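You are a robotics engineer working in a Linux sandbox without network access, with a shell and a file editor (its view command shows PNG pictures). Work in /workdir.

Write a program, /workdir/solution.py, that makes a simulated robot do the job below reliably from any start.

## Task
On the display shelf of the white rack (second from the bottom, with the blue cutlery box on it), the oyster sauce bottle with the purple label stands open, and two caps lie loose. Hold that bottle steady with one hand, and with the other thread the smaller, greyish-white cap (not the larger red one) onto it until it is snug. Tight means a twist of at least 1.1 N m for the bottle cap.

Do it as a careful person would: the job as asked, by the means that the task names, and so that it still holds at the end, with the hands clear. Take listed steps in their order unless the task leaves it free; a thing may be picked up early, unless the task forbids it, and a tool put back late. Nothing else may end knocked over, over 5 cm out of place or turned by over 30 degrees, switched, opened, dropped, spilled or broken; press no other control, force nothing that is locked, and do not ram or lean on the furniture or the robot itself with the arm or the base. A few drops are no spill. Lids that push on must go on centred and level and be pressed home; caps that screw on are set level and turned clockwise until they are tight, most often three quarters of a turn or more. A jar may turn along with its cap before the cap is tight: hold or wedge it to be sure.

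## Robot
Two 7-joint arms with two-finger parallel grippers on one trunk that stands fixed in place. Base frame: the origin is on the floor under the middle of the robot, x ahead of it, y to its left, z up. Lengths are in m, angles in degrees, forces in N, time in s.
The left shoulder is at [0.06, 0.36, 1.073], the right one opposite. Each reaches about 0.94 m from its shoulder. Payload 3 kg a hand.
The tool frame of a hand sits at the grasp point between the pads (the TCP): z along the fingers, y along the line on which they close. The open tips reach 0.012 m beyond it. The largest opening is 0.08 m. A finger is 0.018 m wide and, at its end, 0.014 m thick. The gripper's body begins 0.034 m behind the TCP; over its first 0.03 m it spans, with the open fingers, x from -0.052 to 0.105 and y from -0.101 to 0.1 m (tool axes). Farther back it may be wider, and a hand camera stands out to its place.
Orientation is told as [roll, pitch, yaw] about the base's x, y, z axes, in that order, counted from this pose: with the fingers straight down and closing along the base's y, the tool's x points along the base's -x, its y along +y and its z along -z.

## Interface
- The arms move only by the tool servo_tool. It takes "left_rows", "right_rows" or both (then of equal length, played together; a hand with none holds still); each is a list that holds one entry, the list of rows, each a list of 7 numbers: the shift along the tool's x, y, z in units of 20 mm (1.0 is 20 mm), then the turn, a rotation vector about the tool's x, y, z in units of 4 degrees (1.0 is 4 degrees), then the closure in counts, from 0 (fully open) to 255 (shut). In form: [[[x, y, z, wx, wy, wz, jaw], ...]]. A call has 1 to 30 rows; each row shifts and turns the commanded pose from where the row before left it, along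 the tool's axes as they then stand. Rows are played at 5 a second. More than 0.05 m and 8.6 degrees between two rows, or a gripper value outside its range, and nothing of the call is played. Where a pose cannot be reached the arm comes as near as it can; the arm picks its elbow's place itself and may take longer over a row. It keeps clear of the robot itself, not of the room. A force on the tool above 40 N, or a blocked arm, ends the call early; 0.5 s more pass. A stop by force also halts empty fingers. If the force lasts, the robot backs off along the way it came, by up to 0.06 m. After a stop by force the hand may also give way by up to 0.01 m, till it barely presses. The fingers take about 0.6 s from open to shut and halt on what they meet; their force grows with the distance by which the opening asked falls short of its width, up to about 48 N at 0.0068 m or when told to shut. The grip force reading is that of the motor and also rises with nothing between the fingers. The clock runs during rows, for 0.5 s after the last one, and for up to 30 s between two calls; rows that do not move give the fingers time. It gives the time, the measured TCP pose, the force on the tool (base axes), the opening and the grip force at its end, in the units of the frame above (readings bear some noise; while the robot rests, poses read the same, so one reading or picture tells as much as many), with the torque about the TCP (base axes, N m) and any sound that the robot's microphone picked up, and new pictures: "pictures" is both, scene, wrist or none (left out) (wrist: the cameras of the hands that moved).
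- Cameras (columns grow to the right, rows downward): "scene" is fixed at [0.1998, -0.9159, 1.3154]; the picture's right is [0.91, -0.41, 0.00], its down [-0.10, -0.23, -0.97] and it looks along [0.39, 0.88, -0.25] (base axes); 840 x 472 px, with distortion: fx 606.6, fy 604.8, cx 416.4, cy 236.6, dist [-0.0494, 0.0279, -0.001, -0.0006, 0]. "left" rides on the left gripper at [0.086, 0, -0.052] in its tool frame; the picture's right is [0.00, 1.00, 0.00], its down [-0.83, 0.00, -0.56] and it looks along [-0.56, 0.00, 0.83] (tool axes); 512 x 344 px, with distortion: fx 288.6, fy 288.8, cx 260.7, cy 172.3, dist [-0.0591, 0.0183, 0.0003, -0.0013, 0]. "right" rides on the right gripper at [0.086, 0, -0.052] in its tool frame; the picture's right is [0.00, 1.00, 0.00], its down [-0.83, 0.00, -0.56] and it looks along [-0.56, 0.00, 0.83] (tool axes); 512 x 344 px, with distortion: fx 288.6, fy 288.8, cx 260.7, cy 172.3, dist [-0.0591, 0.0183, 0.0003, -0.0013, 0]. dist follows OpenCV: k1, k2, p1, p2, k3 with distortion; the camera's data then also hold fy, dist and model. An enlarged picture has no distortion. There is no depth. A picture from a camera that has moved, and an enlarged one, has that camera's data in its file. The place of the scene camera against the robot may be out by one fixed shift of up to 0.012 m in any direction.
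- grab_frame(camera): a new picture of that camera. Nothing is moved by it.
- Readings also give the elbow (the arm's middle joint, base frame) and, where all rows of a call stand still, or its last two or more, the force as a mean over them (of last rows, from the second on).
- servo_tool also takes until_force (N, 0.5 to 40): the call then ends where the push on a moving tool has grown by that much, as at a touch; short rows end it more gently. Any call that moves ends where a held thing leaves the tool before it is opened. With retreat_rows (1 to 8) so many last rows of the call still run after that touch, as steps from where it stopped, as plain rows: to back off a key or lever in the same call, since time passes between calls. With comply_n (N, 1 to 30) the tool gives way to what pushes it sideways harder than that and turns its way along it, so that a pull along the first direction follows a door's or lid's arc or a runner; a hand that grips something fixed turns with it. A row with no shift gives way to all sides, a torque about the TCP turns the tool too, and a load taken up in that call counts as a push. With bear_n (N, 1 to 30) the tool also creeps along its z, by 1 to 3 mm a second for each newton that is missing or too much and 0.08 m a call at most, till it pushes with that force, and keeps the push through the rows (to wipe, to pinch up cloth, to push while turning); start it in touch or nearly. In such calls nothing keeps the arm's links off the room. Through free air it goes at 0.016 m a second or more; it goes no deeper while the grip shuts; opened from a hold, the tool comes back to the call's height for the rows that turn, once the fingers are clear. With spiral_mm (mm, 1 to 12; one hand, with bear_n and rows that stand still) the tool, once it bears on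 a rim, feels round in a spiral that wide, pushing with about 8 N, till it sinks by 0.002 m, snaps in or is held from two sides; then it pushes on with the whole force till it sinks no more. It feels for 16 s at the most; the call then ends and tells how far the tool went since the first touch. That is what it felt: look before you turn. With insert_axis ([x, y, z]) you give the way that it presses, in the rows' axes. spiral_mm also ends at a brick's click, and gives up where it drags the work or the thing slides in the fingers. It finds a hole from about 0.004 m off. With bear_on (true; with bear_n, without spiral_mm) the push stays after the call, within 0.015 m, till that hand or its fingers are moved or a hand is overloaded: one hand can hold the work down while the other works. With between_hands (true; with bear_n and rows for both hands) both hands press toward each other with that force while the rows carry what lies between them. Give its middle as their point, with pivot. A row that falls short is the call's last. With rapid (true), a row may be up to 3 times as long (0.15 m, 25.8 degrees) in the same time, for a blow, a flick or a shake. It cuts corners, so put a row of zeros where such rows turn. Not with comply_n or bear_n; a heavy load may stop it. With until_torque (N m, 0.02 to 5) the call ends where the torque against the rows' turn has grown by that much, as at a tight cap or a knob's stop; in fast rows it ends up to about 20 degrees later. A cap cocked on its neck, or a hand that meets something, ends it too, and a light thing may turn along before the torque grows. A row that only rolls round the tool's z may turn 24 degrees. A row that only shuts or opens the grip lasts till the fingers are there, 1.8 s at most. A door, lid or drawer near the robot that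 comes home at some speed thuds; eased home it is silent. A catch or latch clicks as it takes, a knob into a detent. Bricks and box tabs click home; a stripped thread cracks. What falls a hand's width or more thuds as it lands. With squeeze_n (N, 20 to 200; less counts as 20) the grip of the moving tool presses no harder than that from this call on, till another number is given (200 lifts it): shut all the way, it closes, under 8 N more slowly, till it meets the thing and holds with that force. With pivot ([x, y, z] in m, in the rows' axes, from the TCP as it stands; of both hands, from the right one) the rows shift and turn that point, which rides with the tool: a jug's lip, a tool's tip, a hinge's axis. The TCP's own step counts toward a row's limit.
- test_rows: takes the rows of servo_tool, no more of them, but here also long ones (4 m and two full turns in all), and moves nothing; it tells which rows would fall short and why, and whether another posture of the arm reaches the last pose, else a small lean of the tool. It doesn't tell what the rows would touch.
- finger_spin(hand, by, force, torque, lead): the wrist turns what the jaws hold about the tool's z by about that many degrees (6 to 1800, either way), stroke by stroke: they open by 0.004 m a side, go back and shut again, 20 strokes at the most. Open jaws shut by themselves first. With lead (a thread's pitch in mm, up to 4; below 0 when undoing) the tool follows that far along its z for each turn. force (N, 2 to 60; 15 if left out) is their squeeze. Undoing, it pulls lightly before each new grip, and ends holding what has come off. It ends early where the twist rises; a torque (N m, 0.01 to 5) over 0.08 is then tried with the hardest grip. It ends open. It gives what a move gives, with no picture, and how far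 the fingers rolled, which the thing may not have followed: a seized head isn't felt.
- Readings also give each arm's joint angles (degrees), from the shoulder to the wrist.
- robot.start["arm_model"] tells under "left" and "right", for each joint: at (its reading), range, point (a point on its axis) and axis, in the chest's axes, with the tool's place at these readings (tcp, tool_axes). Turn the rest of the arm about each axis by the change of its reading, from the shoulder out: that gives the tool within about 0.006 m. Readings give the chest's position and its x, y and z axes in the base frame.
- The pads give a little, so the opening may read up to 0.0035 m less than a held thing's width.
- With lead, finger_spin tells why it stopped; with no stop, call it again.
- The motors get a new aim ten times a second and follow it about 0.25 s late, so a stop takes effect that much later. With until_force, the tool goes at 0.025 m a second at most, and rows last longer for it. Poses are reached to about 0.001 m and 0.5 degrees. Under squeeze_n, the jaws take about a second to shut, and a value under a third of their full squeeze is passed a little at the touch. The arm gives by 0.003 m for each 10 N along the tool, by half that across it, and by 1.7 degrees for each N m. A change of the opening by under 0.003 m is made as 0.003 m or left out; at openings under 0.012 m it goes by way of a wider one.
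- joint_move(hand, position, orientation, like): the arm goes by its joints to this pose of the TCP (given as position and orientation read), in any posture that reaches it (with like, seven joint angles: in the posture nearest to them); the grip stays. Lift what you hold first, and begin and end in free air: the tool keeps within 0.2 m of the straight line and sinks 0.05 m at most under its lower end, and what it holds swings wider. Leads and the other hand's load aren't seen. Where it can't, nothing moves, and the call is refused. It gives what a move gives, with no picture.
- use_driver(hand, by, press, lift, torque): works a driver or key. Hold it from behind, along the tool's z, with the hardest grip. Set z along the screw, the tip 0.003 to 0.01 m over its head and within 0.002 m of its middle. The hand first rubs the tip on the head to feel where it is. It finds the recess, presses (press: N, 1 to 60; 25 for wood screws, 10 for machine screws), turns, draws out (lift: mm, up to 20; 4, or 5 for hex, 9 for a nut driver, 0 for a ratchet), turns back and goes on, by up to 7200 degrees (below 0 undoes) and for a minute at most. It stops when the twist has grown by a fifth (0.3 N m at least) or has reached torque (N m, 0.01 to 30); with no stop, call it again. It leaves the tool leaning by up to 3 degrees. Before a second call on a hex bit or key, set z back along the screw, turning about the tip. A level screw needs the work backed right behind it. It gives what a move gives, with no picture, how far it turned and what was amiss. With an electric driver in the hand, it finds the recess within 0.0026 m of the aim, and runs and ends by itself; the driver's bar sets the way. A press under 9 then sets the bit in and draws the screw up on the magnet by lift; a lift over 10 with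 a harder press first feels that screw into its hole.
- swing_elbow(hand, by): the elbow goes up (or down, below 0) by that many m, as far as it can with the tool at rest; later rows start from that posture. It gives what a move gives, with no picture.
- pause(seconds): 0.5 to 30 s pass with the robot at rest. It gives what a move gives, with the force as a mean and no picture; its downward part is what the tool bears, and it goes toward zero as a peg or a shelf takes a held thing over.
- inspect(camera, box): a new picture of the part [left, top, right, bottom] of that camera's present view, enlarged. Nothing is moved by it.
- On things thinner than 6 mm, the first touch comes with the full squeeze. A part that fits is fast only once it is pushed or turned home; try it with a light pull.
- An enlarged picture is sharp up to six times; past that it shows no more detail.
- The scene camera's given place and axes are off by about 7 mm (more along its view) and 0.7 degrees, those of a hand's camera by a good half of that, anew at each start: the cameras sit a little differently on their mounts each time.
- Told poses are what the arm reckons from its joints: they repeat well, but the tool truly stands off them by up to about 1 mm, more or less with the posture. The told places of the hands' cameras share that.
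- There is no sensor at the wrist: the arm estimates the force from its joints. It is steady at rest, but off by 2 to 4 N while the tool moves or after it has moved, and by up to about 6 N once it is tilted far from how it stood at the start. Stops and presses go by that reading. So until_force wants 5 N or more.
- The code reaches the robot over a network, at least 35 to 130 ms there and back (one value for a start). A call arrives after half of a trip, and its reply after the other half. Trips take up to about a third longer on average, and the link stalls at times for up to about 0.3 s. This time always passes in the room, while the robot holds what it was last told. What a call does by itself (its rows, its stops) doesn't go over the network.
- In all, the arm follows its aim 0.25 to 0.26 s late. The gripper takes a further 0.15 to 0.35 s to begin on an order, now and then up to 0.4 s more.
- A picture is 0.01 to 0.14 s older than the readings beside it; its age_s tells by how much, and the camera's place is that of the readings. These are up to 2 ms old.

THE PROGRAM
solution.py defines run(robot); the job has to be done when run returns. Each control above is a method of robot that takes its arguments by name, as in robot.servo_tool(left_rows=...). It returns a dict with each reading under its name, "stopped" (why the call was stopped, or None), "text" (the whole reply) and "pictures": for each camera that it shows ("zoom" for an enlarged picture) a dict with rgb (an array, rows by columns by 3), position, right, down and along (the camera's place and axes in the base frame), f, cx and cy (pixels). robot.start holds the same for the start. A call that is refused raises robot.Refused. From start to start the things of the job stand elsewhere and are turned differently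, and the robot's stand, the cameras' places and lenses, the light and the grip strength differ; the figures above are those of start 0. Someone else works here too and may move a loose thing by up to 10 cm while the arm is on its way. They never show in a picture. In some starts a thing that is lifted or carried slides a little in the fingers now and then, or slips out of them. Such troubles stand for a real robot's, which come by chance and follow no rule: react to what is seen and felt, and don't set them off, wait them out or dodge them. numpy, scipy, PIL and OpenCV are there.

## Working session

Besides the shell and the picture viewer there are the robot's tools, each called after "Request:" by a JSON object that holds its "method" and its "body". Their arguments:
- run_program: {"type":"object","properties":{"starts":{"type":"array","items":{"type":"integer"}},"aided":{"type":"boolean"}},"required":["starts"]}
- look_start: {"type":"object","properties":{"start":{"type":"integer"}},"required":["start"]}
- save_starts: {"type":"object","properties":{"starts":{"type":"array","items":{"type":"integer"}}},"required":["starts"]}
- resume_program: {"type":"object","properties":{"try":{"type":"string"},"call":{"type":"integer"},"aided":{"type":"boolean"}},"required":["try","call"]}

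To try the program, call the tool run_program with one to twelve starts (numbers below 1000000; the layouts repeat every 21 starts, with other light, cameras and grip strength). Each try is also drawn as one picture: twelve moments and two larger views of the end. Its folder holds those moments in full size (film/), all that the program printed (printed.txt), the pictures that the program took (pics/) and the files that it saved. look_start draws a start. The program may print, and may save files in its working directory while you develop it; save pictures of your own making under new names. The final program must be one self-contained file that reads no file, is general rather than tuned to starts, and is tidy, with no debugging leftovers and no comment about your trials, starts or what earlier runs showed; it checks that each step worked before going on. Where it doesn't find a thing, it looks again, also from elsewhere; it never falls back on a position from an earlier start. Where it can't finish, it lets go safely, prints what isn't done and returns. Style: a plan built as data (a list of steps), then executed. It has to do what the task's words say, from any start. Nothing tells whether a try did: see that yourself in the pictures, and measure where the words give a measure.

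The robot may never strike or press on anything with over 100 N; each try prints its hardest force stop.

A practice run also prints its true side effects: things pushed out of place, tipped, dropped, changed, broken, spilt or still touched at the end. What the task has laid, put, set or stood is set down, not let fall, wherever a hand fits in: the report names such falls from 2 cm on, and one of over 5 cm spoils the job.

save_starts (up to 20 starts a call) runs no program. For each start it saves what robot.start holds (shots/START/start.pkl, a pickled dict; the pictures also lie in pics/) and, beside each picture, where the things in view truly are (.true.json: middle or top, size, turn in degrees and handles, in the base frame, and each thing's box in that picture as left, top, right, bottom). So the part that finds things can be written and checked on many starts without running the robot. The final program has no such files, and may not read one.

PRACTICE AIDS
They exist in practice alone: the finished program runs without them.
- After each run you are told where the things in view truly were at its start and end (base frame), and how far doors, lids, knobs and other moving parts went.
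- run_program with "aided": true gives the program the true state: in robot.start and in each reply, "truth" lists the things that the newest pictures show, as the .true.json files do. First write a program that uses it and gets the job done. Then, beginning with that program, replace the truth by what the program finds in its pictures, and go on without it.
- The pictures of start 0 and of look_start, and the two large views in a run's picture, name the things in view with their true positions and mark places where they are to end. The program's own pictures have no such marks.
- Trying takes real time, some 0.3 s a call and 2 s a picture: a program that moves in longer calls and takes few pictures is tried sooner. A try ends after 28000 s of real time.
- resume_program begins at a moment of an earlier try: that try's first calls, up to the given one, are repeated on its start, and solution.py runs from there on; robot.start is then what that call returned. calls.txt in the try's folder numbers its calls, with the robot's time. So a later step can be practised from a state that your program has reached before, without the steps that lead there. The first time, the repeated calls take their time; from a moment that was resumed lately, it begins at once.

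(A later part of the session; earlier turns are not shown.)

```bash
cd /workdir; cat src/b_plan.py
```

```text
# ---------------------------------------------------------------- the room
BOTTLE_BALLS = np.array([(.027, .03), (.06, .029), (.09, .028), (.12, .024), (.145, .021), (.168, .02)])
AMPLE = 0.04             # clearance that counts as ample
LEAST = 0.2              # lowest score of a way that may be taken


def corner_distance(a, b):
    """Signed distance from the region where both a and b are below zero."""
    return np.hypot(np.maximum(a, 0), np.maximum(b, 0)) + np.minimum(np.maximum(a, b), 0)


def bottle_balls(foot):
    return np.asarray(foot)[..., None, :] + BOTTLE_BALLS[:, :1] * UP, BOTTLE_BALLS[:, 1]


def joined(*groups):
    return np.concatenate([g[0] for g in groups]), np.concatenate([g[1] for g in groups])


def apart(centres, radii, group):
    """Clearance between balls (any leading axes) and one group of balls."""
    others, sizes = group
    square = (centres ** 2).sum(-1)[..., None] + (others ** 2).sum(-1) - 2 * centres @ others.T
    return ((np.sqrt(np.maximum(square, 0)) - sizes).min(-1) - radii).min(-1)


class Rack:
    """The rack's frame: u runs into the shelf, v to the left from the inside of the left post."""

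    CELL = 0.01
    GRID_LOW = np.array([-0.1, -BAY_WIDTH, SHELF_Z])
    GRID_SHAPE = (60, 112, 39)

    def __init__(self, yaw, front, left):
        self.yaw = yaw
        self.axes = turn(2, yaw)
        self.origin = self.axes @ [front, left, 0]
        self.clutter = np.ones(self.GRID_SHAPE)     # distance from the other things on the shelf
        self.passage = np.ones(self.GRID_SHAPE[:2])   # room round a bottle that is carried low

    def local(self, points):
        return (points - self.origin) @ self.axes

    def world(self, points):
        return np.asarray(points, float) @ self.axes.T + self.origin

    def cells(self):
        return self.GRID_LOW + (np.stack(np.indices(self.GRID_SHAPE), -1) + 0.5) * self.CELL

    def fill(self, taken, cap):
        spots = self.cells()[:, :, 0]
        from_cap = np.linalg.norm((spots - self.local(cap))[..., :2], axis=-1) - CAP_RADIUS
        taken = taken & (from_cap > 0.014)[..., None]
        self.clutter = (ndimage.distance_transform_edt(~taken) - 0.5) * self.CELL
        self.passage = np.minimum.reduce([self.clutter.min(-1), from_cap, -spots[..., 1]]) - BOTTLE_RADIUS

    def sample(self, field, points):
        index = (self.local(points) - self.GRID_LOW) / self.CELL - 0.5
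        return ndimage.map_coordinates(field, np.moveaxis(index, -1, 0)[:field.ndim], order=1, mode="nearest")

    def from_clutter(self, points):
        return self.sample(self.clutter, points)

    def way_out(self):
        """For each place on the shelf, how far the bottle has to go to leave it."""
        cost = self.CELL * np.where(self.passage > 0.018, 1, np.where(self.passage > 0.008, 2, 12))
        goal = self.cells()[:, :, 0, 0] < OVER_EDGE - 0.03
        left = np.where(goal, 0, 9.0)
        for _ in range(sum(left.shape)):
            straight = ndimage.minimum_filter(left, footprint=[[0, 1, 0], [1, 0, 1], [0, 1, 0]]) + cost
            left = np.minimum.reduce([left, straight, ndimage.minimum_filter(left, 3) + 1.41 * cost])
        return left

    def from_frame(self, points):
        """Distance from the rack, taken as a wall with one open bay, and from the robot's stand."""
        u, v, z = np.moveaxis(self.local(points), -1, 0)
        inside = np.minimum.reduce([z - SHELF_Z, CEILING_Z - z, -v, v + BAY_WIDTH])
        x, y = points[..., 0], points[..., 1]
        return np.minimum.reduce([corner_distance(-u, inside), BAY_DEPTH - u,
                                  corner_distance(x - 0.21, z - 0.74), corner_distance(x + 0.04, np.abs(y) - 0.13)])


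# ---------------------------------------------------------------- choosing the ways
STAND_OFF = 0.10         # a hand starts its straight run at the bottle from this far
OVER_EDGE = -0.04
LIFT = 0.015             # the bottle is carried just over the shelf
HOVER = 0.062            # height of the TCP over the mouth while the hand looks at it
CAP_GRIP_Z = SHELF_Z + 0.0145
POSTURE_DOUBT = 5.0      # degrees by which the arm's own choice of posture may differ from the plan
SPARE = np.array([18, 45, 18, 18, 18, 25, 18])   # how far a winding route keeps from each joint's stops


def neck_pose(foot, yaw, dip):
    axes = aimed(yaw, dip)
    return foot + NECK_GRIP * UP - PAD_AHEAD * axes[..., 2], axes


def cap_pose(cap, axes):
    return cap * [1, 1, 0] + CAP_GRIP_Z * UP - PAD_AHEAD * axes[..., 2] * [1, 1, 0], axes


def backed(pose, by):
    """The pose drawn back level, against the way that its fingers point."""
    place, axes = pose
    return place - by * unit(axes[..., 2] * [1, 1, 0]), axes


def raised(pose, by):
    return pose[0] + np.asarray(by)[..., None] * UP, pose[1]


def best_few(scores, count, kinds=None, each=2):
    """The numbers of the best usable entries, only a few of each kind."""
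    chosen, used = [], {}
    for i in np.argsort(-scores):
        if scores[i] < LEAST or len(chosen) == count:
            break
        kind = i if kinds is None else kinds[i]
        if used.get(kind, 0) < each:
            used[kind] = used.get(kind, 0) + 1
            chosen.append(i)
    return np.array(chosen, int)


def grid(*values):
    return [g.ravel() for g in np.meshgrid(*values, indexing="ij")]


class Planner:
    """Finds postures and ways that keep clear of the rack, the things on it and the other arm."""

    def __init__(self, arms, rack):
        self.arms, self.rack = arms, rack
        self.rng = np.random.default_rng(0)

    def body(self, hand, q):
        return self.arms[hand].balls(q), BALL_RADIUS

    def score(self, hand, q, avoid=None):
        """Scores of postures: 1 and more is ample room all round, 0 is touching or at a stop."""
        arm = self.arms[hand]
        centres = arm.balls(q)
        room = np.minimum(self.rack.from_frame(centres) + FRAME_SLACK, self.rack.from_clutter(centres) + HAND_SLACK)
        room = (room - BALL_RADIUS)[..., 4:].min(-1)
        if avoid is not None:
            room = np.minimum(room, apart(centres, BALL_RADIUS, avoid))
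        trunk = arm.shoulder + np.array([0, -0.12, -0.24])[:, None] * UP, np.array([0.11, 0.07, 0.09])
        room = np.minimum(room, apart(centres[..., 15:, :], BALL_RADIUS[15:], trunk))
        return np.minimum(room / AMPLE, arm.ease(q))

    def play(self, hand, q, rows, avoid=None):
        """Follows small steps from postures q; gives the postures on the way and the way's score."""
        trail, sure = self.arms[hand].follow(q, rows)
        scores = np.minimum(self.score(hand, trail[..., 1:, :], avoid), 1.5)
        haste = np.abs(np.diff(trail, axis=-2)).max((-1, -2))
        worst = np.minimum.reduce([scores.min(-1), (24 - haste) / 12, sure])
        return trail, np.minimum(worst, 1) + 0.1 * scores.mean(-1)

    def run(self, hand, q, poses, avoid=None):
        return self.play(hand, q, sweep(poses), avoid)

    def rehearse(self, hand, postures, ways, avoid=None):
        """The scores of ways with any numbers of poses, each begun a little off its posture to either side.

        With the upper arm upright, the first and third joints stand in for each other and may be far off.
        """
        rows = [sweep(poses) for poses in ways]
        rows = zip(*[steps + steps[-1:] * (max(map(len, rows)) - len(steps)) for steps in rows])
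        rows = [[np.array(part) for part in zip(*row)] for row in rows]
        postures = np.array(postures)
        off = np.interp(np.abs(postures[:, 1:2]), (2, 6), (40, POSTURE_DOUBT)) * self.arms[hand].self_motion(postures)
        return self.play(hand, np.array([postures - off, postures + off]), rows, avoid)[1].min(0)

    def reversible(self, hand, ways, avoid=None):
        """Those of the ways that the arm can also go backward, with the worse of the two scores."""
        if ways:
            back = self.rehearse(hand, [w.trail[-1] for w in ways], [w.poses[::-1] for w in ways], avoid)
            for way, score in zip(ways, back):
                way.score = min(way.score, score)
        return sorted((way for way in ways if way.score > LEAST), key=lambda way: -way.score)

    def elbow_swing(self, hand, q, poses, avoid):
        """How far to raise the elbow before the tool goes on from the first of the poses, and that way's score."""
        arm = self.arms[hand]
        swings, motion = np.array([0, -6, 6, -12, 12, -20, 20]), arm.self_motion(q)
        rise = np.diff(arm.links([q, q + motion])[0][:, 2, 2])[0]
        swings = swings[(swings == 0) | (np.abs(swings * rise) > 0.005)]
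        scores = self.run(hand, q + swings[:, None] * motion, poses[:1] + poses, avoid)[1]
        best = (np.minimum(scores, 0.4) - 0.005 * np.abs(swings)).argmax()
        return swings[best] * rise, scores[best]

    def options(self, hand, pose, count, avoid=None, spacing=10.0, each=2):
        """The best postures for a row of poses, and the number of the pose of each."""
        q, which = self.arms[hand].postures(*pose, spacing)
        front = np.abs(q[:, 0]) < 115
        q, which = q[front], which[front]
        if len(q):
            keep = best_few(np.minimum(self.score(hand, q, avoid), 1.2) - 0.0005 * np.abs(q[:, 2]), count, which, each)
            q, which = q[keep], which[keep]
        return q, which

    def station(self, hand, q, spot, dip, avoid):
        """A short route from posture q to a good one for looking into the bay from about this spot, or None."""
        back, aside, lean = grid([0, 0.04, 0.08], [0, -0.04, 0.04, -0.08, 0.08, -0.14, 0.14], [0, -6, 6])
        places = spot + np.column_stack([-back, aside, 0 * back]) @ self.rack.axes.T
        axes = aimed(self.rack.yaw - 25 * (places @ self.rack.axes[:, 1]), dip + lean) @ turn(2, 180)
        options, which = self.arms[hand].postures(places, axes)
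        if not len(options):
            return None
        scores = self.score(hand, options, avoid)
        cost = (2 * back + 2 * np.abs(aside) + 0.01 * np.abs(lean))[which] + 0.0015 * np.abs(options - q).sum(-1)
        cost += 0.002 * np.abs(options[:, 2]) + 0.03 * np.maximum(-self.arms[hand].leeway(options), 0)
        merit = np.where(scores > 0.6, 3 + np.minimum(scores, 1) - cost, 0)
        routes = (self.route(hand, q, options[i], avoid, winding=False) for i in best_few(merit, 8, which))
        return next((route for route in routes if route), None)

    def extend(self, hand, ways, feet, yaws, count, to_go=0.0):
        """Adds one leg to each way of carrying the bottle and keeps the best."""
        starts = np.array([w.poses[-1][0] for w in ways]), np.array([w.poses[-1][1] for w in ways])
        ends = neck_pose(feet, yaws, np.array([w.dip for w in ways]))
        trail, scores = self.run(hand, [w.trail[-1] for w in ways], [starts, ends])
        passed = np.array([w.foot for w in ways])[:, None]
        passed = passed + (feet[:, None] - passed) * np.linspace(0, 1, 16)[1:, None]
        gone = np.linalg.norm((passed - ways[0].home)[..., :2], axis=-1)
        cramped = max(0, 0.02 - self.rack.sample(self.rack.passage, ways[0].home[None])[0])
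        room = self.rack.sample(self.rack.passage, passed) + cramped * np.maximum(0, 1 - gone / 0.08)
        room = np.where(self.rack.local(passed)[..., 0] < OVER_EDGE, 1, room)
        scores = np.minimum.reduce([scores, room.min(-1) / 0.025, [w.score for w in ways]])
        rank = 2 + np.minimum(scores, 0.9) + 0.15 * np.minimum(self.score(hand, trail[:, -1]), 1.5) - 1.5 * to_go
        keep = best_few(np.where(scores > LEAST, rank, 0), count, [w.kind for w in ways])
        return self.reversible(hand, [SimpleNamespace(**{
            **vars(ways[i]), "score": scores[i], "foot": feet[i], "yaw": yaws[i],
            "poses": ways[i].poses + [(ends[0][i], ends[1][i])],
            "trail": np.concatenate([ways[i].trail, trail[i, 1:]])}) for i in keep])

    def exits(self, hand, foot):
        """Ways to take the standing bottle by its neck and bring it upright over the shelf's edge."""
        arm, rack, rng = self.arms[hand], self.rack, self.rng
        yaw, dip = grid(bearing(foot - arm.shoulder) + np.arange(-36, 61, 6) * arm.mirror, [0, 10, 20, 30, 40])
        pose = neck_pose(foot, yaw, dip)
        q, which = self.options(hand, pose, 260, spacing=6.0)
        ways = [SimpleNamespace(score=1.2, home=foot, foot=foot, yaw=yaw[n], dip=dip[n], kind=i,
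                                poses=[(pose[0][n], pose[1][n])], trail=q[i][None]) for i, n in enumerate(which)]
        for back in (0, 0.045):
            if ways:
                yaws = np.array([w.yaw for w in ways])
                ways = self.extend(hand, ways, foot + LIFT * UP - back * heading_of(yaws), yaws, 200)
        to_go = rack.way_out()
        out = []
        for _ in range(10):
            out += [w for w in ways if rack.local(w.foot)[0] < OVER_EDGE]
            ways = [w for w in ways if rack.local(w.foot)[0] >= OVER_EDGE]
            if not ways:
                break
            ways = ways * (600 // len(ways))
            now = np.array([w.foot for w in ways])
            tries = now[:, None] + heading_of(rng.uniform(0, 360, (len(now), 6))) * rng.uniform(0.05, 0.17, (len(now), 6, 1))
            left = rack.sample(to_go, tries)
            feet = tries[np.arange(len(now)), left.argmin(-1)]
            swing = np.linalg.norm(feet - now, axis=-1) * rng.uniform(-40, 300, len(now))
            ways = self.extend(hand, ways, feet, np.array([w.yaw for w in ways]) + arm.mirror * swing, 80,
                               left.min(-1))
        return sorted(out, key=lambda w: -min(w.score, 0.9) + 0.03 * len(w.poses))[:80]

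    def carries(self, hand, exits, bench):
        """These ways, carried on till the bottle's foot is at the point bench, with the ways to and from them."""
        arm = self.arms[hand]
        n, swing = grid(np.arange(len(exits)), np.arange(-50, 71, 20))
        yaws = bearing(bench - arm.shoulder) + arm.mirror * swing
        ways = self.extend(hand, [exits[i] for i in n], np.tile(bench, (len(n), 1)), yaws, 40)
        if not ways:
            return []
        end = np.array([w.poses[-1][0] for w in ways]), np.array([w.poses[-1][1] for w in ways])
        trail, scores = self.run(hand, [w.trail[-1] for w in ways], [end, backed(end, STAND_OFF)])
        for way, away, score in zip(ways, trail, scores):
            way.away, way.score = away, min(way.score, score)
        ways = sorted(ways, key=lambda w: -w.score)[:10]
        for way in ways:
            way.entry = self.retreat(hand, way.trail[0], way.poses[0], way.poses[3:])
        trips = [w.entry.poses[::-1] + w.poses + [backed(w.poses[-1], STAND_OFF)] for w in ways]
        scores = self.rehearse(hand, [w.entry.trail[-1] for w in ways] + [w.away[-1] for w in ways],
                               trips + [trip[::-1] for trip in trips])
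        for way, score in zip(ways, scores.reshape(2, -1).min(0)):
            way.score = min(way.score, way.entry.score, score)
        return ways

    def retreat(self, hand, q, grip, known):
        """The best way for the open hand from the standing bottle's neck to outside the rack.

        It goes straight back, or joins a known way out.
        """
        clear = backed(grip, STAND_OFF)
        first, near = self.run(hand, q, [grip, clear])
        depth = (self.rack.local(clear[0])[0] + 0.08) / np.cos(np.radians(bearing(grip[1][:, 2]) - self.rack.yaw))
        known = [pose for pose in known if (pose[0] - clear[0]) @ grip[1][:, 2] < 0.03]
        ways = []
        for poses in [[backed(clear, np.clip(depth, 0.04, 0.6))]] + [known[k:] for k in range(len(known))]:
            trail, score = self.run(hand, first[-1], [clear] + poses, bottle_balls(grip[0] * [1, 1, 0] + SHELF_Z * UP))
            ways.append(SimpleNamespace(score=min(score, near, 0.9), poses=[clear] + poses, trail=trail))
        return max(ways, key=lambda way: way.score - 0.03 * len(way.poses))

    def holds(self, hand, bench):
        """Ways for a level hand between the bottle's body at the bench and a place to wait, best first."""
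        arm = self.arms[hand]
        yaw = bearing(bench - arm.shoulder) + arm.mirror * np.arange(10, 91, 10)
        axes = aimed(yaw, 0 * yaw) @ turn(2, 180)
        place = bench + BODY_GRIP * UP - PAD_AHEAD * axes[..., 2]
        q, which = self.options(hand, (place, axes), 18)
        if not len(q):
            return []
        poses = [(place[which], axes[which]), backed((place[which], axes[which]), STAND_OFF)]
        trail, scores = self.run(hand, q, poses)
        return self.reversible(hand, [SimpleNamespace(score=scores[i], poses=[(p[i], r[i]) for p, r in poses], trail=trail[i])
                                      for i in best_few(scores, 10, which)])[:6]

    def screwing(self, hand, bench, avoid):
        """Postures for an upright hand over the mouth, with room to turn all round; best first."""
        yaw = np.arange(0, 360, 30.0)
        place = np.tile(bench + (BOTTLE_HEIGHT + HOVER) * UP, (len(yaw), 1))
        axes = aimed(yaw, 90 + 0 * yaw)
        q, which = self.options(hand, (place, axes), 24, avoid)
        if not len(q):
            return []
        trail, scores = self.run(hand, q, [(place[which], axes[which]), (place[which] - HOVER * UP, axes[which])], avoid)
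        spun = np.repeat(trail[:, -1:], 12, 1)
        spun[..., 6] = np.linspace(-180, 90, 12)
        scores = np.minimum(scores, self.score(hand, spun, avoid).min(-1))
        merit = np.minimum(scores, 1) * (1 - 0.002 * np.abs(q[:, 2]) - 0.001 * np.abs(q[:, 6] + 45))
        return [SimpleNamespace(score=scores[i], q=q[i]) for i in best_few(merit, 4)]

    def cap_ways(self, hand, cap, dips, avoid=None, quarters=(0,)):
        """Ways from the cap to outside the rack, best first; the hand may turn by quarters over the cap."""
        arm = self.arms[hand]
        toward = bearing(cap - arm.shoulder)
        yaw, dip = grid(toward + (np.arange(0, 360, 24) if min(dips) == 90 else np.arange(-40, 41, 10)), dips)
        place, axes = cap_pose(cap, aimed(yaw, dip))
        q, which = self.options(hand, (place, axes), 60, avoid, each=4)
        if not len(q):
            return []
        n, out_yaw, quarter = grid(np.arange(len(q)), [0, -20, 20, -40, 40], quarters)
        grip = place[which[n]], axes[which[n]]
        over = raised(grip, 0.035)
        way = heading_of(out_yaw + self.rack.yaw)
        outside = over[0] - way * ((self.rack.local(cap)[0] + 0.13) / (way @ self.rack.axes[:, 0]))[:, None], over[1]
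        poses = [grip, over, outside, raised(outside, 0.08)]
        trail, scores = self.run(hand, q[n], poses, avoid)
        if any(quarters):
            scores = np.minimum(scores, self.run(hand, q[n], [grip, (grip[0], grip[1] @ turn(2, quarter))], avoid)[1])
        scores = scores - 0.004 * (90 - dip[which[n]]) - 0.001 * np.abs(out_yaw)
        ways = [SimpleNamespace(score=scores[i], poses=[(p[i], r[i]) for p, r in poses], trail=trail[i], quarter=quarter[i])
                for i in best_few(scores, 12, n)]
        return self.reversible(hand, ways, avoid)[:4]

    def any_cap_ways(self, hand, cap, avoid=None):
        """Ways that centre the cap between the fingers; failing those, ways that can bring it nearer."""
        centring = self.cap_ways(hand, cap, [90], avoid, (-90, 90))
        if centring and centring[0].score > 0.4:
            return centring
        plain = self.cap_ways(hand, cap, [90], avoid) + self.cap_ways(hand, cap, [80, 70, 62], avoid)
        return sorted(plain, key=lambda way: -way.score)

    def cap_move(self, hand, q, grip, avoid):
        """The best place near the shelf's edge to which the held cap can go, to be centred there."""
        here = self.rack.local(grip[0])
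        best, best_score = None, LEAST
        for u, v in zip(*grid([0.035, 0.07], here[1] + np.arange(-0.12, 0.13, 0.04))):
            spot = self.rack.world([u, v, SHELF_Z])
            there = cap_pose(spot, grip[1])
            room = self.rack.from_clutter(np.linspace(grip[0], there[0], 12)).min() - CAP_RADIUS
            score = min(room / 0.03, self.run(hand, q, [grip, raised(grip, 0.02), raised(there, 0.02), there], avoid)[1])
            if score > best_score:
                score = min(score, max([way.score for way in self.cap_ways(hand, spot, [90], avoid, (-90, 90))], default=0))
            if score > best_score:
                best, best_score = spot, score
        return best

    def benches(self, holder):
        """Places in the air before the rack where the bottle's foot might be held."""
        x, y, z = grid(np.arange(0.30, 0.66, 0.05), np.arange(-0.3, 0.31, 0.1), [0.84, 0.92])
        points = np.stack([x, y, z], -1)
        u = self.rack.local(points)[:, 0]
        reach = [np.linalg.norm((points - self.arms[h].shoulder)[:, :2], axis=-1) for h in (holder, OTHER[holder])]
        cost = np.abs(u + 0.2) + np.abs(reach[0] - 0.55) + np.abs(reach[1] - 0.6) + 0.3 * (z - SHELF_Z)
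        return [points[i] for i in np.argsort(cost) if u[i] < -0.125]

    def teamwork(self, foot, cap, best=None):
        """Chooses the worker, the bench and the ways there, unless the best choice so far is as good."""
        workers = []
        for hand in self.arms:
            caps = self.any_cap_ways(hand, cap)
            exits = self.exits(hand, foot) if caps else []
            if exits:
                ease = min(max(w.score for w in exits), caps[0].score, 1.0)
                workers.append((ease + 0.2 * (caps[0].quarter != 0), hand, exits, ease))
        for _, hand, exits, ease in sorted(workers, key=lambda w: -w[0]):
            for tried, bench in enumerate(self.benches(OTHER[hand])[:30]):
                if best and best.score > min(0.75 - 0.015 * tried, 0.85 * ease):
                    break
                team = self.team_at(hand, exits, cap, bench, best.score if best else LEAST)
                best = team or best
        return best

    def team_at(self, worker, exits, cap, bench, to_beat):
        holder = OTHER[worker]
        holds = [h for h in self.holds(holder, bench) if h.score > to_beat]
        carries = [c for c in self.carries(worker, exits, bench) if c.score > to_beat] if holds else []
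        pairs = []
        for carry in carries:
            feet = np.array([place for place, _ in sweep(carry.poses)]) - NECK_GRIP * UP
            moving = self.body(worker, np.concatenate([carry.trail, carry.entry.trail]))
            for hold in holds:
                waiting, holding = self.body(holder, hold.trail[-1]), self.body(holder, hold.trail[0])
                room = min(apart(*moving, waiting).min(), apart(*bottle_balls(feet), waiting).min(),
                           apart(*self.body(holder, hold.trail), self.body(worker, carry.trail[-1])).min(),
                           apart(*self.body(worker, carry.away), holding).min())
                pairs.append((min(hold.score, carry.score, room / AMPLE), hold, carry))
        tried, best = [], None
        for score, hold, carry in sorted(pairs, key=lambda p: -p[0]):
            if score <= to_beat or len(tried) == 3 or any(hold is h for h in tried):
                continue
            tried.append(hold)
            holding = self.body(holder, hold.trail[0])
            screws = [screw for screw in self.screwing(worker, bench, holding) if screw.score > to_beat]
            caps = self.any_cap_ways(worker, cap, joined(holding, bottle_balls(bench))) if screws else []
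            if caps and caps[0].score > to_beat:
                to_beat = min(score, screws[0].score, caps[0].score)
                best = SimpleNamespace(score=to_beat, worker=worker, holder=holder, bench=bench, hold=hold, carry=carry)
        return best

    def route(self, hand, start, goal, avoid, winding=True):
        """Postures from start to goal with straight, clear legs in joint space between them, or None."""
        arm = self.arms[hand]
        ends = np.array([start, goal])

        def rated(q):
            return np.minimum(self.score(hand, q, avoid), 0.75 + arm.leeway(q) / 12)

        def clear(a, b):
            q = np.linspace(a, b, int(np.abs(b - a).max() / 4) + 2)
            need = np.minimum((at_ends + np.abs(q[:, None] - ends).max(-1) / 80).min(-1), 0.75)
            return (rated(q) >= need).all()

        at_ends = rated(ends) - 0.1
        if self.score(hand, goal, avoid) < 0.1:
            return None
        if clear(start, goal):
            return [start, goal]
        vias = start + (goal - start) * self.rng.random((900, 7)) + self.rng.normal(0, np.linspace(5, 40, 900), (7, 900)).T
        vias = vias[rated(vias) > 0.9]
        lengths = np.linalg.norm(arm.balls(vias)[:, None] - arm.balls(ends), axis=-1).mean(-1).sum(-1)
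        for via in vias[np.argsort(lengths + 0.01 * np.maximum(np.abs(vias[:, 1]) - 45, 0))[:250]]:
            if clear(start, via) and clear(via, goal):
                return [start, via, goal]
        path = self.winding_route(arm, start, goal, clear) if winding else None
        return path and self.drawn_taut(path, clear)

    def winding_route(self, arm, start, goal, clear):
        """Grows trees of clear legs from both ends till they meet."""
        trees = [[[start]], [[goal]]]
        for attempt in range(4000):
            mine, theirs = trees[attempt % 2], trees[1 - attempt % 2]
            spare = np.maximum(SPARE - attempt / 40, 18)
            aim = start + (goal - start) * self.rng.random(7) + self.rng.normal(0, 15 + attempt / 30, 7)
            aim = np.clip(aim, arm.low + spare, arm.high - spare)
            near = min(mine, key=lambda branch: np.abs(branch[-1] - aim).sum())
            new = near[-1] + (aim - near[-1]) * 40 / max(40, np.abs(aim - near[-1]).max())
            if clear(near[-1], new):
                mine.append(near + [new])
                meet = min(theirs, key=lambda branch: np.abs(branch[-1] - new).sum())
                if clear(new, meet[-1]):
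                    return (mine[-1] + meet[::-1])[::-1 if attempt % 2 else 1]
        return None

    def drawn_taut(self, path, clear):
        """The path with its corners cut and its needless postures left out."""
        for _ in range(300):
            cut = np.sort(self.rng.uniform(0, len(path) - 1, 2))
            first, last = cut.astype(int)
            ends = [path[k] + share * (path[k + 1] - path[k]) for k, share in zip((first, last), cut % 1)]
            if first < last and clear(*ends):
                path = path[:first + 1] + ends + path[last + 1:]
        short = path[:1]
        while len(path) > 1:
            path = path[next(k for k in range(len(path) - 1, 0, -1) if k == 1 or clear(path[0], path[k])):]
            short.append(path[0])
        return short
```

```bash
cd /workdir; cat src/c_see.py src/d_move.py
```

```text
# ---------------------------------------------------------------- seeing
PAD_CORNER = np.array([0.0115, 0.048, -0.007])   # where an open finger's dark pad meets its white body
PAD_LENGTH = 0.014
TAG_HEIGHTS = (0.77, 1.217)    # heights at which the beams carry green price tags
POST_WIDTH = 0.04
CONE_HEIGHTS, CONE_RADII = (0.089, 0.155), (0.0273, 0.0165)   # the bottle's purple collar
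MOUTH_RADIUS = 0.0157
CAP_TOP = 0.184                # height of the capped bottle
TALLEST = 0.27                 # nothing on the shelf is taken to be taller
CAP_TINT = 0.056               # how much more lilac the cap is than the shelf


def blurred(image, sigma):
    return cv2.GaussianBlur(image, (0, 0), sigma)


def mean_seen(values, axis=-1, least=0.5):
    """The mean of the values that are not NaN; NaN where fewer than that share is left."""
    seen = np.isfinite(values)
    count = seen.sum(axis)
    total = np.where(seen, values, 0).sum(axis)
    return np.where(count >= max(1, least * values.shape[axis]), total / np.maximum(count, 1), np.nan)


def climb(score, guess, reach, rounds, count=9):
    """Searches ever finer grids round guess for the best score; gives that place and its score."""
    best, reach = np.array(guess, float), np.array(reach, float)
    for _ in range(rounds):
        tries = best + np.stack(grid(*[np.linspace(-r, r, count) for r in reach]), -1)
        scores = np.nan_to_num(score(tries), nan=-1e9)
        best, reach, count = tries[scores.argmax()], reach * 2.6 / (count - 1), 7
    return best, scores.max()


class View:
    """One picture, its camera and the colour measures taken from it."""

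    def __init__(self, picture, shift=(0, 0, 0), fingers=True):
        self.axes = np.stack([picture[k] for k in ("right", "down", "along")], -1)
        self.place = np.array(picture["position"]) + self.axes @ shift
        self.focus = np.array([picture["f"], picture.get("fy", picture["f"])])
        self.centre = np.array([picture["cx"], picture["cy"]])
        self.dist = np.array(picture.get("dist", np.zeros(5)), float)
        red, green, blue = np.moveaxis(blurred(picture["rgb"].astype(np.float32), 0.8), -1, 0)
        self.all_pixels = np.stack(np.indices(red.shape)[::-1], -1)
        across, down = np.moveaxis((self.all_pixels - self.centre) / self.focus, -1, 0)
        self.hidden = fingers & (down > 0.24) & (np.abs(across) > 0.3) & (np.abs(across) < 0.45 + 1.1 * down)
        light = (red + green + blue) / 3 + 12
        self.light = np.log(light)
        self.redder, self.bluer = (red - green) / light, (blue - green) / light
        self.lilac = 0.9 * self.bluer + 0.35 * self.redder
        self.purple = np.clip(np.minimum(self.redder, self.bluer) - 0.03, 0, 0.17) / 0.17
        self.glassy = 1.4 - 1.4 * blue / (ndimage.maximum_filter(blue, 21) + 6)   # brown glass passes no blue
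        self.tagged = (green > 0.9 * red) & (green - np.minimum(red, blue) > 0.33 * light) & (green > 1.1 * blue) & (green > 45)

    def pixels(self, points):
        x, y, z = np.moveaxis((points - self.place) @ self.axes, -1, 0)
        z = np.where(z > np.maximum(0.02, 0.6 * np.hypot(x, y)), z, np.nan)
        x, y = x / z, y / z
        k1, k2, p1, p2, _ = self.dist
        r2 = x * x + y * y
        bulge = 1 + k1 * r2 + k2 * r2 * r2
        return self.centre + self.focus * np.stack([x * bulge + 2 * p1 * x * y + p2 * (r2 + 2 * x * x),
                                                    y * bulge + 2 * p2 * x * y + p1 * (r2 + 2 * y * y)], -1)

    def rays(self, pixels):
        flat = (np.asarray(pixels, float) - self.centre) / self.focus
        flat = cv2.undistortPoints(flat.reshape(-1, 1, 2), np.eye(3), self.dist)[:, 0]
        return np.column_stack([flat, np.ones(len(flat))]) @ self.axes.T

    def at(self, image, pixels):
        column, row = np.moveaxis(np.nan_to_num(pixels, nan=-9), -1, 0)
        return ndimage.map_coordinates(image, [row, column], order=1, cval=np.nan)

    def hide(self, centres, radii):
        """Marks what lies behind these balls as unseen."""
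        offsets = centres - self.place
        touching = np.sqrt(np.maximum((offsets ** 2).sum(-1) - (radii + 0.015) ** 2, 0))
        self.hidden |= (unit(self.rays(self.all_pixels)) @ offsets.T > touching).any(-1).reshape(self.hidden.shape)

    def sample(self, image, points):
        """The image's values at these points of the room; NaN outside it and where the robot hides them."""
        return self.at(np.where(self.hidden, np.nan, image), self.pixels(points))


def mount_shift(picture, pose):
    """How far a hand's camera sits off its told place, in its own axes, judged by the open fingers."""
    view = View(picture)
    edges = ([(t * UP, Y) for t in np.linspace(0.002, PAD_LENGTH - 0.002, 12)]
             + [(-t * X, Y) for t in np.linspace(0.002, 0.012, 10)]
             + [(PAD_LENGTH * UP + t * Y, -np.sign(t) * UP) for t in (-0.003, -0.002, -0.001, 0.001, 0.0015, 0.002)])
    points, lighter = np.array([np.array([PAD_CORNER + p, way]) * [1, side, 1]
                                for p, way in edges for side in (1, -1)]).swapaxes(0, 1) @ pose[1].T

    def contrast(tries, width):
        moved = pose[0] + points - (tries @ view.axes.T)[:, None]
        light, dark = [view.at(view.light, view.pixels(moved + w * lighter)) for w in (width, -width)]
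        return np.nan_to_num(np.minimum(light - dark, 1.0), nan=0.4).mean(-1)

    shift, _ = climb(lambda tries: contrast(tries, 0.0015), [0, 0, 0], [0.01, 0.01, 0.017], 2, 21)
    shift, score = climb(lambda tries: contrast(tries, 0.0004), shift, [0.0015, 0.004, 0.004], 4, 13)
    return shift if score > 0.3 else np.zeros(3)


def find_yaw(views):
    """The way that the rack's depth runs, from the long level edges of its shelves."""
    x, y = np.meshgrid(np.arange(0.1, 1.3, 0.003), np.arange(-1.0, 1.0, 0.003), indexing="ij")
    yaws = np.arange(-75, 75, 0.25)
    lined = np.zeros(len(yaws))
    for view in views:
        slope = np.stack(np.gradient(view.sample(view.light, np.stack([x, y, SHELF_Z + 0 * x], -1))), -1)
        steep = np.nan_to_num(np.linalg.norm(slope, axis=-1)) > 0.03
        places, ways = np.column_stack([x[steep], y[steep]]), unit(slope[steep])
        for i, normal in enumerate(heading_of(yaws)[:, :2]):
            lined[i] += (np.bincount((places @ normal / 0.003 + 600).astype(int), (ways @ normal) ** 5) ** 2).sum()
    return yaws[ndimage.gaussian_filter1d(lined, 1.5).argmax()]


def find_front(views, yaw):
    """The distance of the rack's front, from the green and yellow price tags on its beams."""
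    fronts = np.arange(0.25, 1.2, 0.002)[:, None]
    votes = np.zeros(len(fronts))
    for view in views:
        patches, _ = ndimage.label(ndimage.maximum_filter(view.tagged, 7))
        cut = np.concatenate([patches[0], patches[-1], patches[:, 0], patches[:, -1]])
        pixels = np.argwhere(view.tagged & ~np.isin(patches, cut))[:, ::-1]
        if len(pixels) > 20:
            rays = view.rays(pixels[::len(pixels) // 400 + 1])
            gap, ahead = fronts - heading_of(yaw) @ view.place, rays @ heading_of(yaw)
            length = np.hypot(ahead, rays[:, 2])
            for z in TAG_HEIGHTS:
                miss = (gap * rays[:, 2] - (z - view.place[2]) * ahead) / length
                near = np.exp(-(miss / (0.008 + 0.016 * ahead / length)) ** 2)
                votes += np.where((gap > 0.05) & (ahead > 0), near, 0).mean(-1)
    return fronts[votes.argmax(), 0] if votes.max() > 0.6 else None


def find_left_post(views, yaw, front):
    """How far to the left the bay ends, from the slots in the two front posts."""
    z, v = np.meshgrid(np.arange(0.6, 1.3, 0.0025), np.arange(-1.4, 1.4, 0.0025), indexing="ij")
    spots = np.stack([front + 0 * v, v, z], -1) @ turn(2, yaw).T
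    slotted = 0
    for view in views:
        face = view.sample(view.light, spots)
        plain = np.nan_to_num(face).astype(np.float32)
        slots = np.minimum(*[cv2.morphologyEx(plain, cv2.MORPH_BLACKHAT, np.ones(size)) for size in ((17, 1), (1, 5))])
        slots = np.where(np.isfinite(face), np.minimum(slots, 0.15), np.nan)
        slots = mean_seen(slots.reshape(-1, 20, slots.shape[1]), 1, 0.9)
        seen = np.isfinite(slots)
        slots = np.where(seen, ndimage.uniform_filter1d(np.nan_to_num(slots), 12), 9)
        lower = np.take_along_axis(np.sort(slots, 0), seen.sum(0)[None] // 3, 0)[0]
        slotted = slotted + np.where(seen.sum(0) >= 4, lower, 0)
    both = slotted + np.interp(v[0] - BAY_WIDTH - POST_WIDTH, v[0], slotted)
    middle = v[0] - (BAY_WIDTH + POST_WIDTH) / 2
    both = np.where(np.abs(middle) < 0.6, both, 0)
    return v[0, both.argmax()] - POST_WIDTH / 2 if both.max() > 0.025 else None


def flanks(heights, radii):
    """Points on a round thing's sides with their outward normals, in the axes sideways, toward the eye, up."""
    return [(side * r * X + z * UP, side * X) for z, r in zip(heights, radii) for side in (1, -1)]


def near_arc(height, radius, outward):
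    return [(radius * way + height * UP, 1.3 * outward) for way in heading_of(np.linspace(45, 135, 9))]


def far_arc(height, radius):
    return [(radius * way + height * UP, way + 0.5 * abs(way[1]) * UP) for way in heading_of(np.linspace(180, 360, 16))]


COLLAR_SIDES = np.array(flanks(*[np.interp(np.linspace(0.06, 0.94, 9), (0, 1), ends) for ends in (CONE_HEIGHTS, CONE_RADII)]))
COLLAR_HEMS = np.array(near_arc(CONE_HEIGHTS[0], CONE_RADII[0], -UP) + near_arc(CONE_HEIGHTS[1], CONE_RADII[1], UP))
RIM = np.array(far_arc(BOTTLE_HEIGHT, MOUTH_RADIUS) + flanks([0.176, 0.179], [MOUTH_RADIUS] * 2))
CAP_EDGE = np.array(far_arc(CAP_TOP, CAP_RADIUS - 0.001) + flanks([0.174, 0.18], [CAP_RADIUS] * 2)
                    + near_arc(CAP_TOP - CAP_HEIGHT, CAP_RADIUS, -UP))


def outlines(view, mouths, ups, capped):
    """For bottles with these mouths and axes: each image that shows an edge, its points, normals and weight."""
    sideways = unit(np.cross(view.place - mouths, ups))
    axes = np.stack([sideways, np.cross(ups, sideways), ups + 0 * sideways], -2)
    feet = (mouths - BOTTLE_HEIGHT * ups)[..., None, :]
    parts = [(view.purple, COLLAR_SIDES, 0.3), (view.purple, COLLAR_HEMS, 1),
             (-view.glassy, CAP_EDGE, 1) if capped else (view.glassy, RIM, 1)]
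    return [(image, feet + edge[:, 0] @ axes, edge[:, 1] @ axes, weight) for image, edge, weight in parts]


def bottle_match(views, mouths, ups, capped):
    """How well bottles with these mouths and axes fit the pictures; 1 is a clear outline all round."""
    matches = []
    for view in views:
        reach = 0.002 + 0.008 * np.linalg.norm(view.place - mouths, axis=-1)[:, None, None]
        steps = [view.sample(image, points - reach * normals) - view.sample(image, points + reach * normals)
                 for image, points, normals, _ in outlines(view, mouths, ups, capped)]
        matches.append(mean_seen(np.clip(np.concatenate(steps, -1), -0.3, 1), least=0.4))
    return np.nan_to_num(mean_seen(np.array(matches), 0, 0.3))


def fit_bottle(views, mouth, up, doubts, capped):
    """The bottle's mouth and axis from the exact edges of its outline, given them within a few mm.

    The doubts tell how far off may be: its place, its height, its tilt and the pictures' columns.
    """
    doubts = np.repeat(doubts, [2, 1, 2, 1])
    change = np.zeros(6)

    def placed(view, change):
        return outlines(view, mouth + change[:3], unit(up + [*change[3:5], 0]), capped)

    for reach in (0.006, 0.004, 0.003):
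        edges = []
        for view in views:
            steps = np.linspace(-1, 1, 31) * (reach + 0.006 * np.linalg.norm(view.place - mouth))
            for image, points, normals, trust in placed(view, change):
                profile = view.sample(image, points[:, None] + steps[:, None] * normals[:, None])
                fall = np.maximum(-np.gradient(np.nan_to_num(profile), axis=-1), 0) ** 2 + 1e-12
                edge = points + (fall @ steps / fall.sum(-1))[:, None] * normals
                pixels = view.pixels(edge)
                across = unit(view.pixels(edge + 0.001 * normals) - pixels)
                weight = np.clip(profile[:, :5].mean(-1) - profile[:, -5:].mean(-1), 0, 1) * np.isfinite(profile).all(-1)
                edges.append((pixels, across * trust * weight[:, None]))

        def misses(change):
            seen = [view.pixels(points) + [change[5], 0] for view in views for _, points, _, _ in placed(view, change)]
            off = [((now - pixels) * across).sum(-1) for now, (pixels, across) in zip(seen, edges)]
            return np.nan_to_num(np.concatenate(off + [change / doubts]))

        change = optimize.least_squares(misses, change, x_scale=doubts, loss="soft_l1", f_scale=1.5, max_nfev=12).x
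    return mouth + change[:3], unit(up + [*change[3:5], 0])


def best_bottle(views, mouths, ups, capped, least):
    """Which of these mouths and axes the bottle has; None if none matches that well."""
    collar = [view.sample(view.purple, mouths - 0.042 * ups + 0.018 * unit((view.place - mouths) * [1, 1, 0]))
              for view in views]
    likely = np.nan_to_num(mean_seen(np.array(collar), 0, 0.3)) > least / 2
    mouths, ups = mouths[likely], ups[likely]
    matches = bottle_match(views, mouths, ups, capped) if likely.any() else np.zeros(1)
    return (mouths[matches.argmax()], ups[matches.argmax()]) if matches.max() > least else None


def find_bottle(views, rack, capped=False):
    """The foot of the bottle that stands on the shelf, or None."""
    u, v = grid(np.arange(0, BAY_DEPTH, 0.003), np.arange(-BAY_WIDTH, 0, 0.003))
    mouths = rack.world(np.column_stack([u, v, SHELF_Z + BOTTLE_HEIGHT + 0 * u]))
    rough = best_bottle(views, mouths, np.tile(UP, (len(u), 1)), capped, 0.3)
    return rough and fit_bottle(views, *rough, (0.02, 0.0002, 0.0002, 0.01), capped)[0] * [1, 1, 0] + SHELF_Z * UP


def find_held_bottle(views, grip, mouth, capped):
    """The mouth and axis of the bottle that is held at the point grip with its mouth about there, or None."""
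    span = np.arange(-0.036, 0.037, 0.003)
    mouths = mouth + np.column_stack(grid(span, span, span[:-6]))
    rough = best_bottle(views, mouths, unit(mouths - grip), capped, 0.2)
    return rough and fit_bottle(views, *rough, (0.02, 0.01, 0.1, 5.0), capped)


def plain_pixels(view, rack):
    """The pixels that are neither much darker than the shelf nor strongly coloured."""
    u, v = grid(np.arange(0.01, BAY_DEPTH, 0.02), np.arange(-BAY_WIDTH, 0, 0.02))
    shelf = view.pixels(rack.world(np.column_stack([u, v, SHELF_Z + 0 * u])))
    light, redder, bluer = [blurred(image, 1.2) - np.nanmedian(view.at(image, shelf))
                            for image in (view.light, view.redder, view.bluer)]
    return (np.abs(redder) < 0.13) & (bluer > -0.12) & (bluer < 0.26) & (light > -0.75)


def above_row(image):
    """By how much each pixel exceeds what is usual to its left and right."""
    return image - ndimage.median_filter(image[:, ::4], (1, 25)).repeat(4, 1)[:, :image.shape[1]]


def solid(marks, gaps, halo):
    """Marked pixels with gaps that wide filled, and with thin lines and a halo left out."""
    marks = marks.astype(np.float32)
    for step, size in ((cv2.MORPH_CLOSE, gaps), (cv2.MORPH_OPEN, 7), (cv2.MORPH_ERODE, 2 * halo + 1)):
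        marks = cv2.morphologyEx(marks, step, np.ones((size, size)))
    return marks


def things_in(view, rack):
    """The pixels that surely show something other than bare shelf or wall, and those that may show a white thing."""
    light = blurred(view.light, 1.3)
    sharp = np.hypot(*np.gradient(light - blurred(view.light, 4.0)))
    things = (~plain_pixels(view, rack) | (sharp > max(0.016, 3.5 * np.median(sharp)))
              | (above_row(blurred(view.lilac, 1.6)) > 0.6 * CAP_TINT))
    return solid(things, 9, 1), solid(things | (above_row(light) > 0.09), 15, 2)


def find_clutter(views, rack, foot):
    """The cells of the bay that other things than the bottle may fill: columns over what surely stands there."""
    cells = rack.cells()
    points = rack.world(cells)
    seen, filled, other = np.zeros((3,) + rack.GRID_SHAPE)
    for view in views:
        eye = rack.local(view.place)
        entry = eye + (cells - eye) * (eye[0] / (eye[0] - cells[..., :1]))
        through_bay = (entry[..., 1] < -0.01) & (entry[..., 1] > 0.01 - BAY_WIDTH) & (entry[..., 2] < CEILING_Z - 0.01)
        sure, likely = things_in(view, rack)
        thing = np.concatenate([view.sample(sure, points[:, :, :4]), view.sample(likely, points[:, :, 4:])], -1)
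        thing[~through_bay] = np.nan
        rays = unit(points - view.place)
        for centre, radius in zip(*bottle_balls(foot)):
            thing[(np.linalg.norm(np.cross(centre - view.place, rays), axis=-1) < radius + 0.016) & (thing > 0)] = 2
        seen, filled, other = seen + (thing >= 0), filled + (thing > 0.7), other + (np.abs(thing - 1) < 0.3)
    depth, height = cells[..., 0], cells[..., 2] - SHELF_Z
    taken = (other > 0) & (seen - filled <= (seen >= 5) * (height < 0.12))
    taken &= (depth > 0.01) & (depth < BAY_DEPTH - 0.04) & (height < TALLEST)
    taken &= np.linalg.norm((points - foot)[..., :2], axis=-1) > 0.04
    standing = ndimage.binary_opening(taken[:, :, :4].any(-1), np.ones((2, 2)))
    for level in range(taken.shape[2]):
        taken[:, :, level] = taken[:, :, level:level + 4].any(-1)
    return np.logical_and.accumulate(taken, -1) & standing[..., None]


def find_cap(views, rack, near=None):
    """The place of the grey cap on the shelf, or None. It is a disc more lilac than the shelf all round it."""
    cell = 0.003 if near is None else 0.0015
    low, high = ([-0.02, -BAY_WIDTH], [BAY_DEPTH, 0]) if near is None else rack.local(near)[:2] + [[-0.16], [0.16]]
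    local = np.stack(np.meshgrid(*map(np.arange, low, high, [cell] * 2), SHELF_Z + CAP_HEIGHT / 2, indexing="ij"), -1)[:, :, 0]
    spots = rack.world(local)
    steps = np.arange(-round(0.04 / cell), round(0.04 / cell) + 1) * cell
    radius, angle = np.hypot(steps, steps[:, None]), np.arctan2(steps, steps[:, None])
    ring = (radius > CAP_RADIUS + 0.004) & (radius < CAP_RADIUS + 0.017)
    shapes = [radius < CAP_RADIUS] + [ring & (np.cos(angle - way) > 0.5) for way in np.arange(6) * np.pi / 3]
    votes = np.zeros(spots.shape[:2])
    for view in views:
        plain = ndimage.minimum_filter(plain_pixels(view, rack), 5).astype(np.float32)
        plain = np.nan_to_num(view.sample(plain, spots)) * (local[..., 0] > 0.01)
        tint = np.nan_to_num(view.sample(view.lilac, spots))
        share, total = [np.array([cv2.filter2D(image, -1, shape / shape.sum(), borderType=cv2.BORDER_CONSTANT)
                                  for shape in shapes]) for image in (plain, plain * tint)]
        tints = np.where(share > 0.5, total / np.maximum(share, 0.5), np.nan)
        rises = np.where(share[0] > 0.75, tints[0] - tints[1:], np.nan) / CAP_TINT
        match = mean_seen(np.minimum(rises, 2.4 - rises), 0) - (np.fmax.reduce(rises) - np.fmin.reduce(rises)) / 2
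        votes += np.nan_to_num(np.maximum(match, -0.2))
    votes = blurred(votes, 0.002 / cell)
    best = np.unravel_index(votes.argmax(), votes.shape)
    return spots[best] * [1, 1, 0] + SHELF_Z * UP if votes[best] > 0.3 + 0.1 * len(views) else None


# ---------------------------------------------------------------- driving the robot
ROW_SHIFT, ROW_TURN, MOST_ROWS = 0.02, 4.0, 30


class Hands:
    """The robot's controls, with the newest readings and each gripper's present order."""

    def __init__(self, robot):
        self.robot = robot
        self.now = dict(robot.start)
        self.jaw = {"left": 0, "right": 0}

    def call(self, control, **arguments):
        try:
            reply = getattr(self.robot, control)(**arguments)
        except self.robot.Refused as refusal:
            raise Trouble(f"{control} was refused: {refusal}") from refusal
        self.now.update(reply)
        return reply

    def pose(self, hand):
        return np.array(self.now[hand + "_position"]), axes_of(self.now[hand + "_orientation"])

    def posture(self, hand):
        return np.array(self.now[hand + "_joint angles"])

    def gap(self, hand):
        return self.now[hand + "_finger_gap"]

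    def torque(self, hand):
        return np.array(self.now[hand + "_torque"])

    def play(self, hand, rows, **options):
        """Plays rows without their jaw values; tells why the tool was stopped, if it was."""
        rows = [[float(value) for value in row] + [self.jaw[hand]] for row in rows]
        for first in range(0, len(rows), MOST_ROWS):
            stopped = self.call("servo_tool", **{hand + "_rows": [rows[first:first + MOST_ROWS]]}, **options)["stopped"]
            if stopped:
                return stopped
        return None

    def move(self, hand, poses, step=0.02, **options):
        """Moves the tool through poses in straight legs."""
        trail = [self.pose(hand)]
        trail += sweep(trail + list(poses), step)
        return self.play(hand, [[*r0.T @ (p1 - p0) / ROW_SHIFT, *np.degrees(rotvec(r0.T @ r1)) / ROW_TURN]
                                for (p0, r0), (p1, r1) in zip(trail, trail[1:])], **options)

    def roll(self, hand, degrees, step=20.0, rests=0, **options):
        """Turns the tool about its own axis, clockwise as it looks."""
        count = int(abs(degrees) / step) + 1
        return self.play(hand, [[0] * 5 + [degrees / count / ROW_TURN]] * count + [[0] * 6] * rests, **options)

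    def open(self, hand, gap=FULL_GAP):
        self.jaw[hand] = int(round(255 * (1 - gap / FULL_GAP)))
        self.play(hand, np.zeros((4, 6)))

    def release(self, hand, gap=FULL_GAP):
        """Opens by degrees, so that what was held does not go along with a finger."""
        held = self.gap(hand)
        for width in (held - 0.0005, held + 0.0035, held + 0.0085, gap):
            self.open(hand, np.clip(width, 0, gap))

    def shut(self, hand, squeeze=200):
        self.jaw[hand] = 255
        self.play(hand, np.zeros((6, 6)), squeeze_n=squeeze)

    def jump(self, arm, path):
        """Goes by the joints along a path of postures, in short legs; tells whether the arm kept to it."""
        for start, end in zip(path, path[1:]):
            for like in np.linspace(start, end, int(np.abs(end - start).max() / 30) + 2)[1:]:
                place, axes = arm.tool(like)
                try:
                    stopped = self.call("joint_move", hand=arm.hand, position=place.tolist(),
                                        orientation=orientation_of(axes), like=like.tolist())["stopped"]
                except Trouble:
                    return False
                if stopped:
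                    raise Trouble(stopped)
                if np.linalg.norm(arm.balls(self.posture(arm.hand)) - arm.balls(like), axis=-1).max() > 0.05:
                    return False
        return True
```

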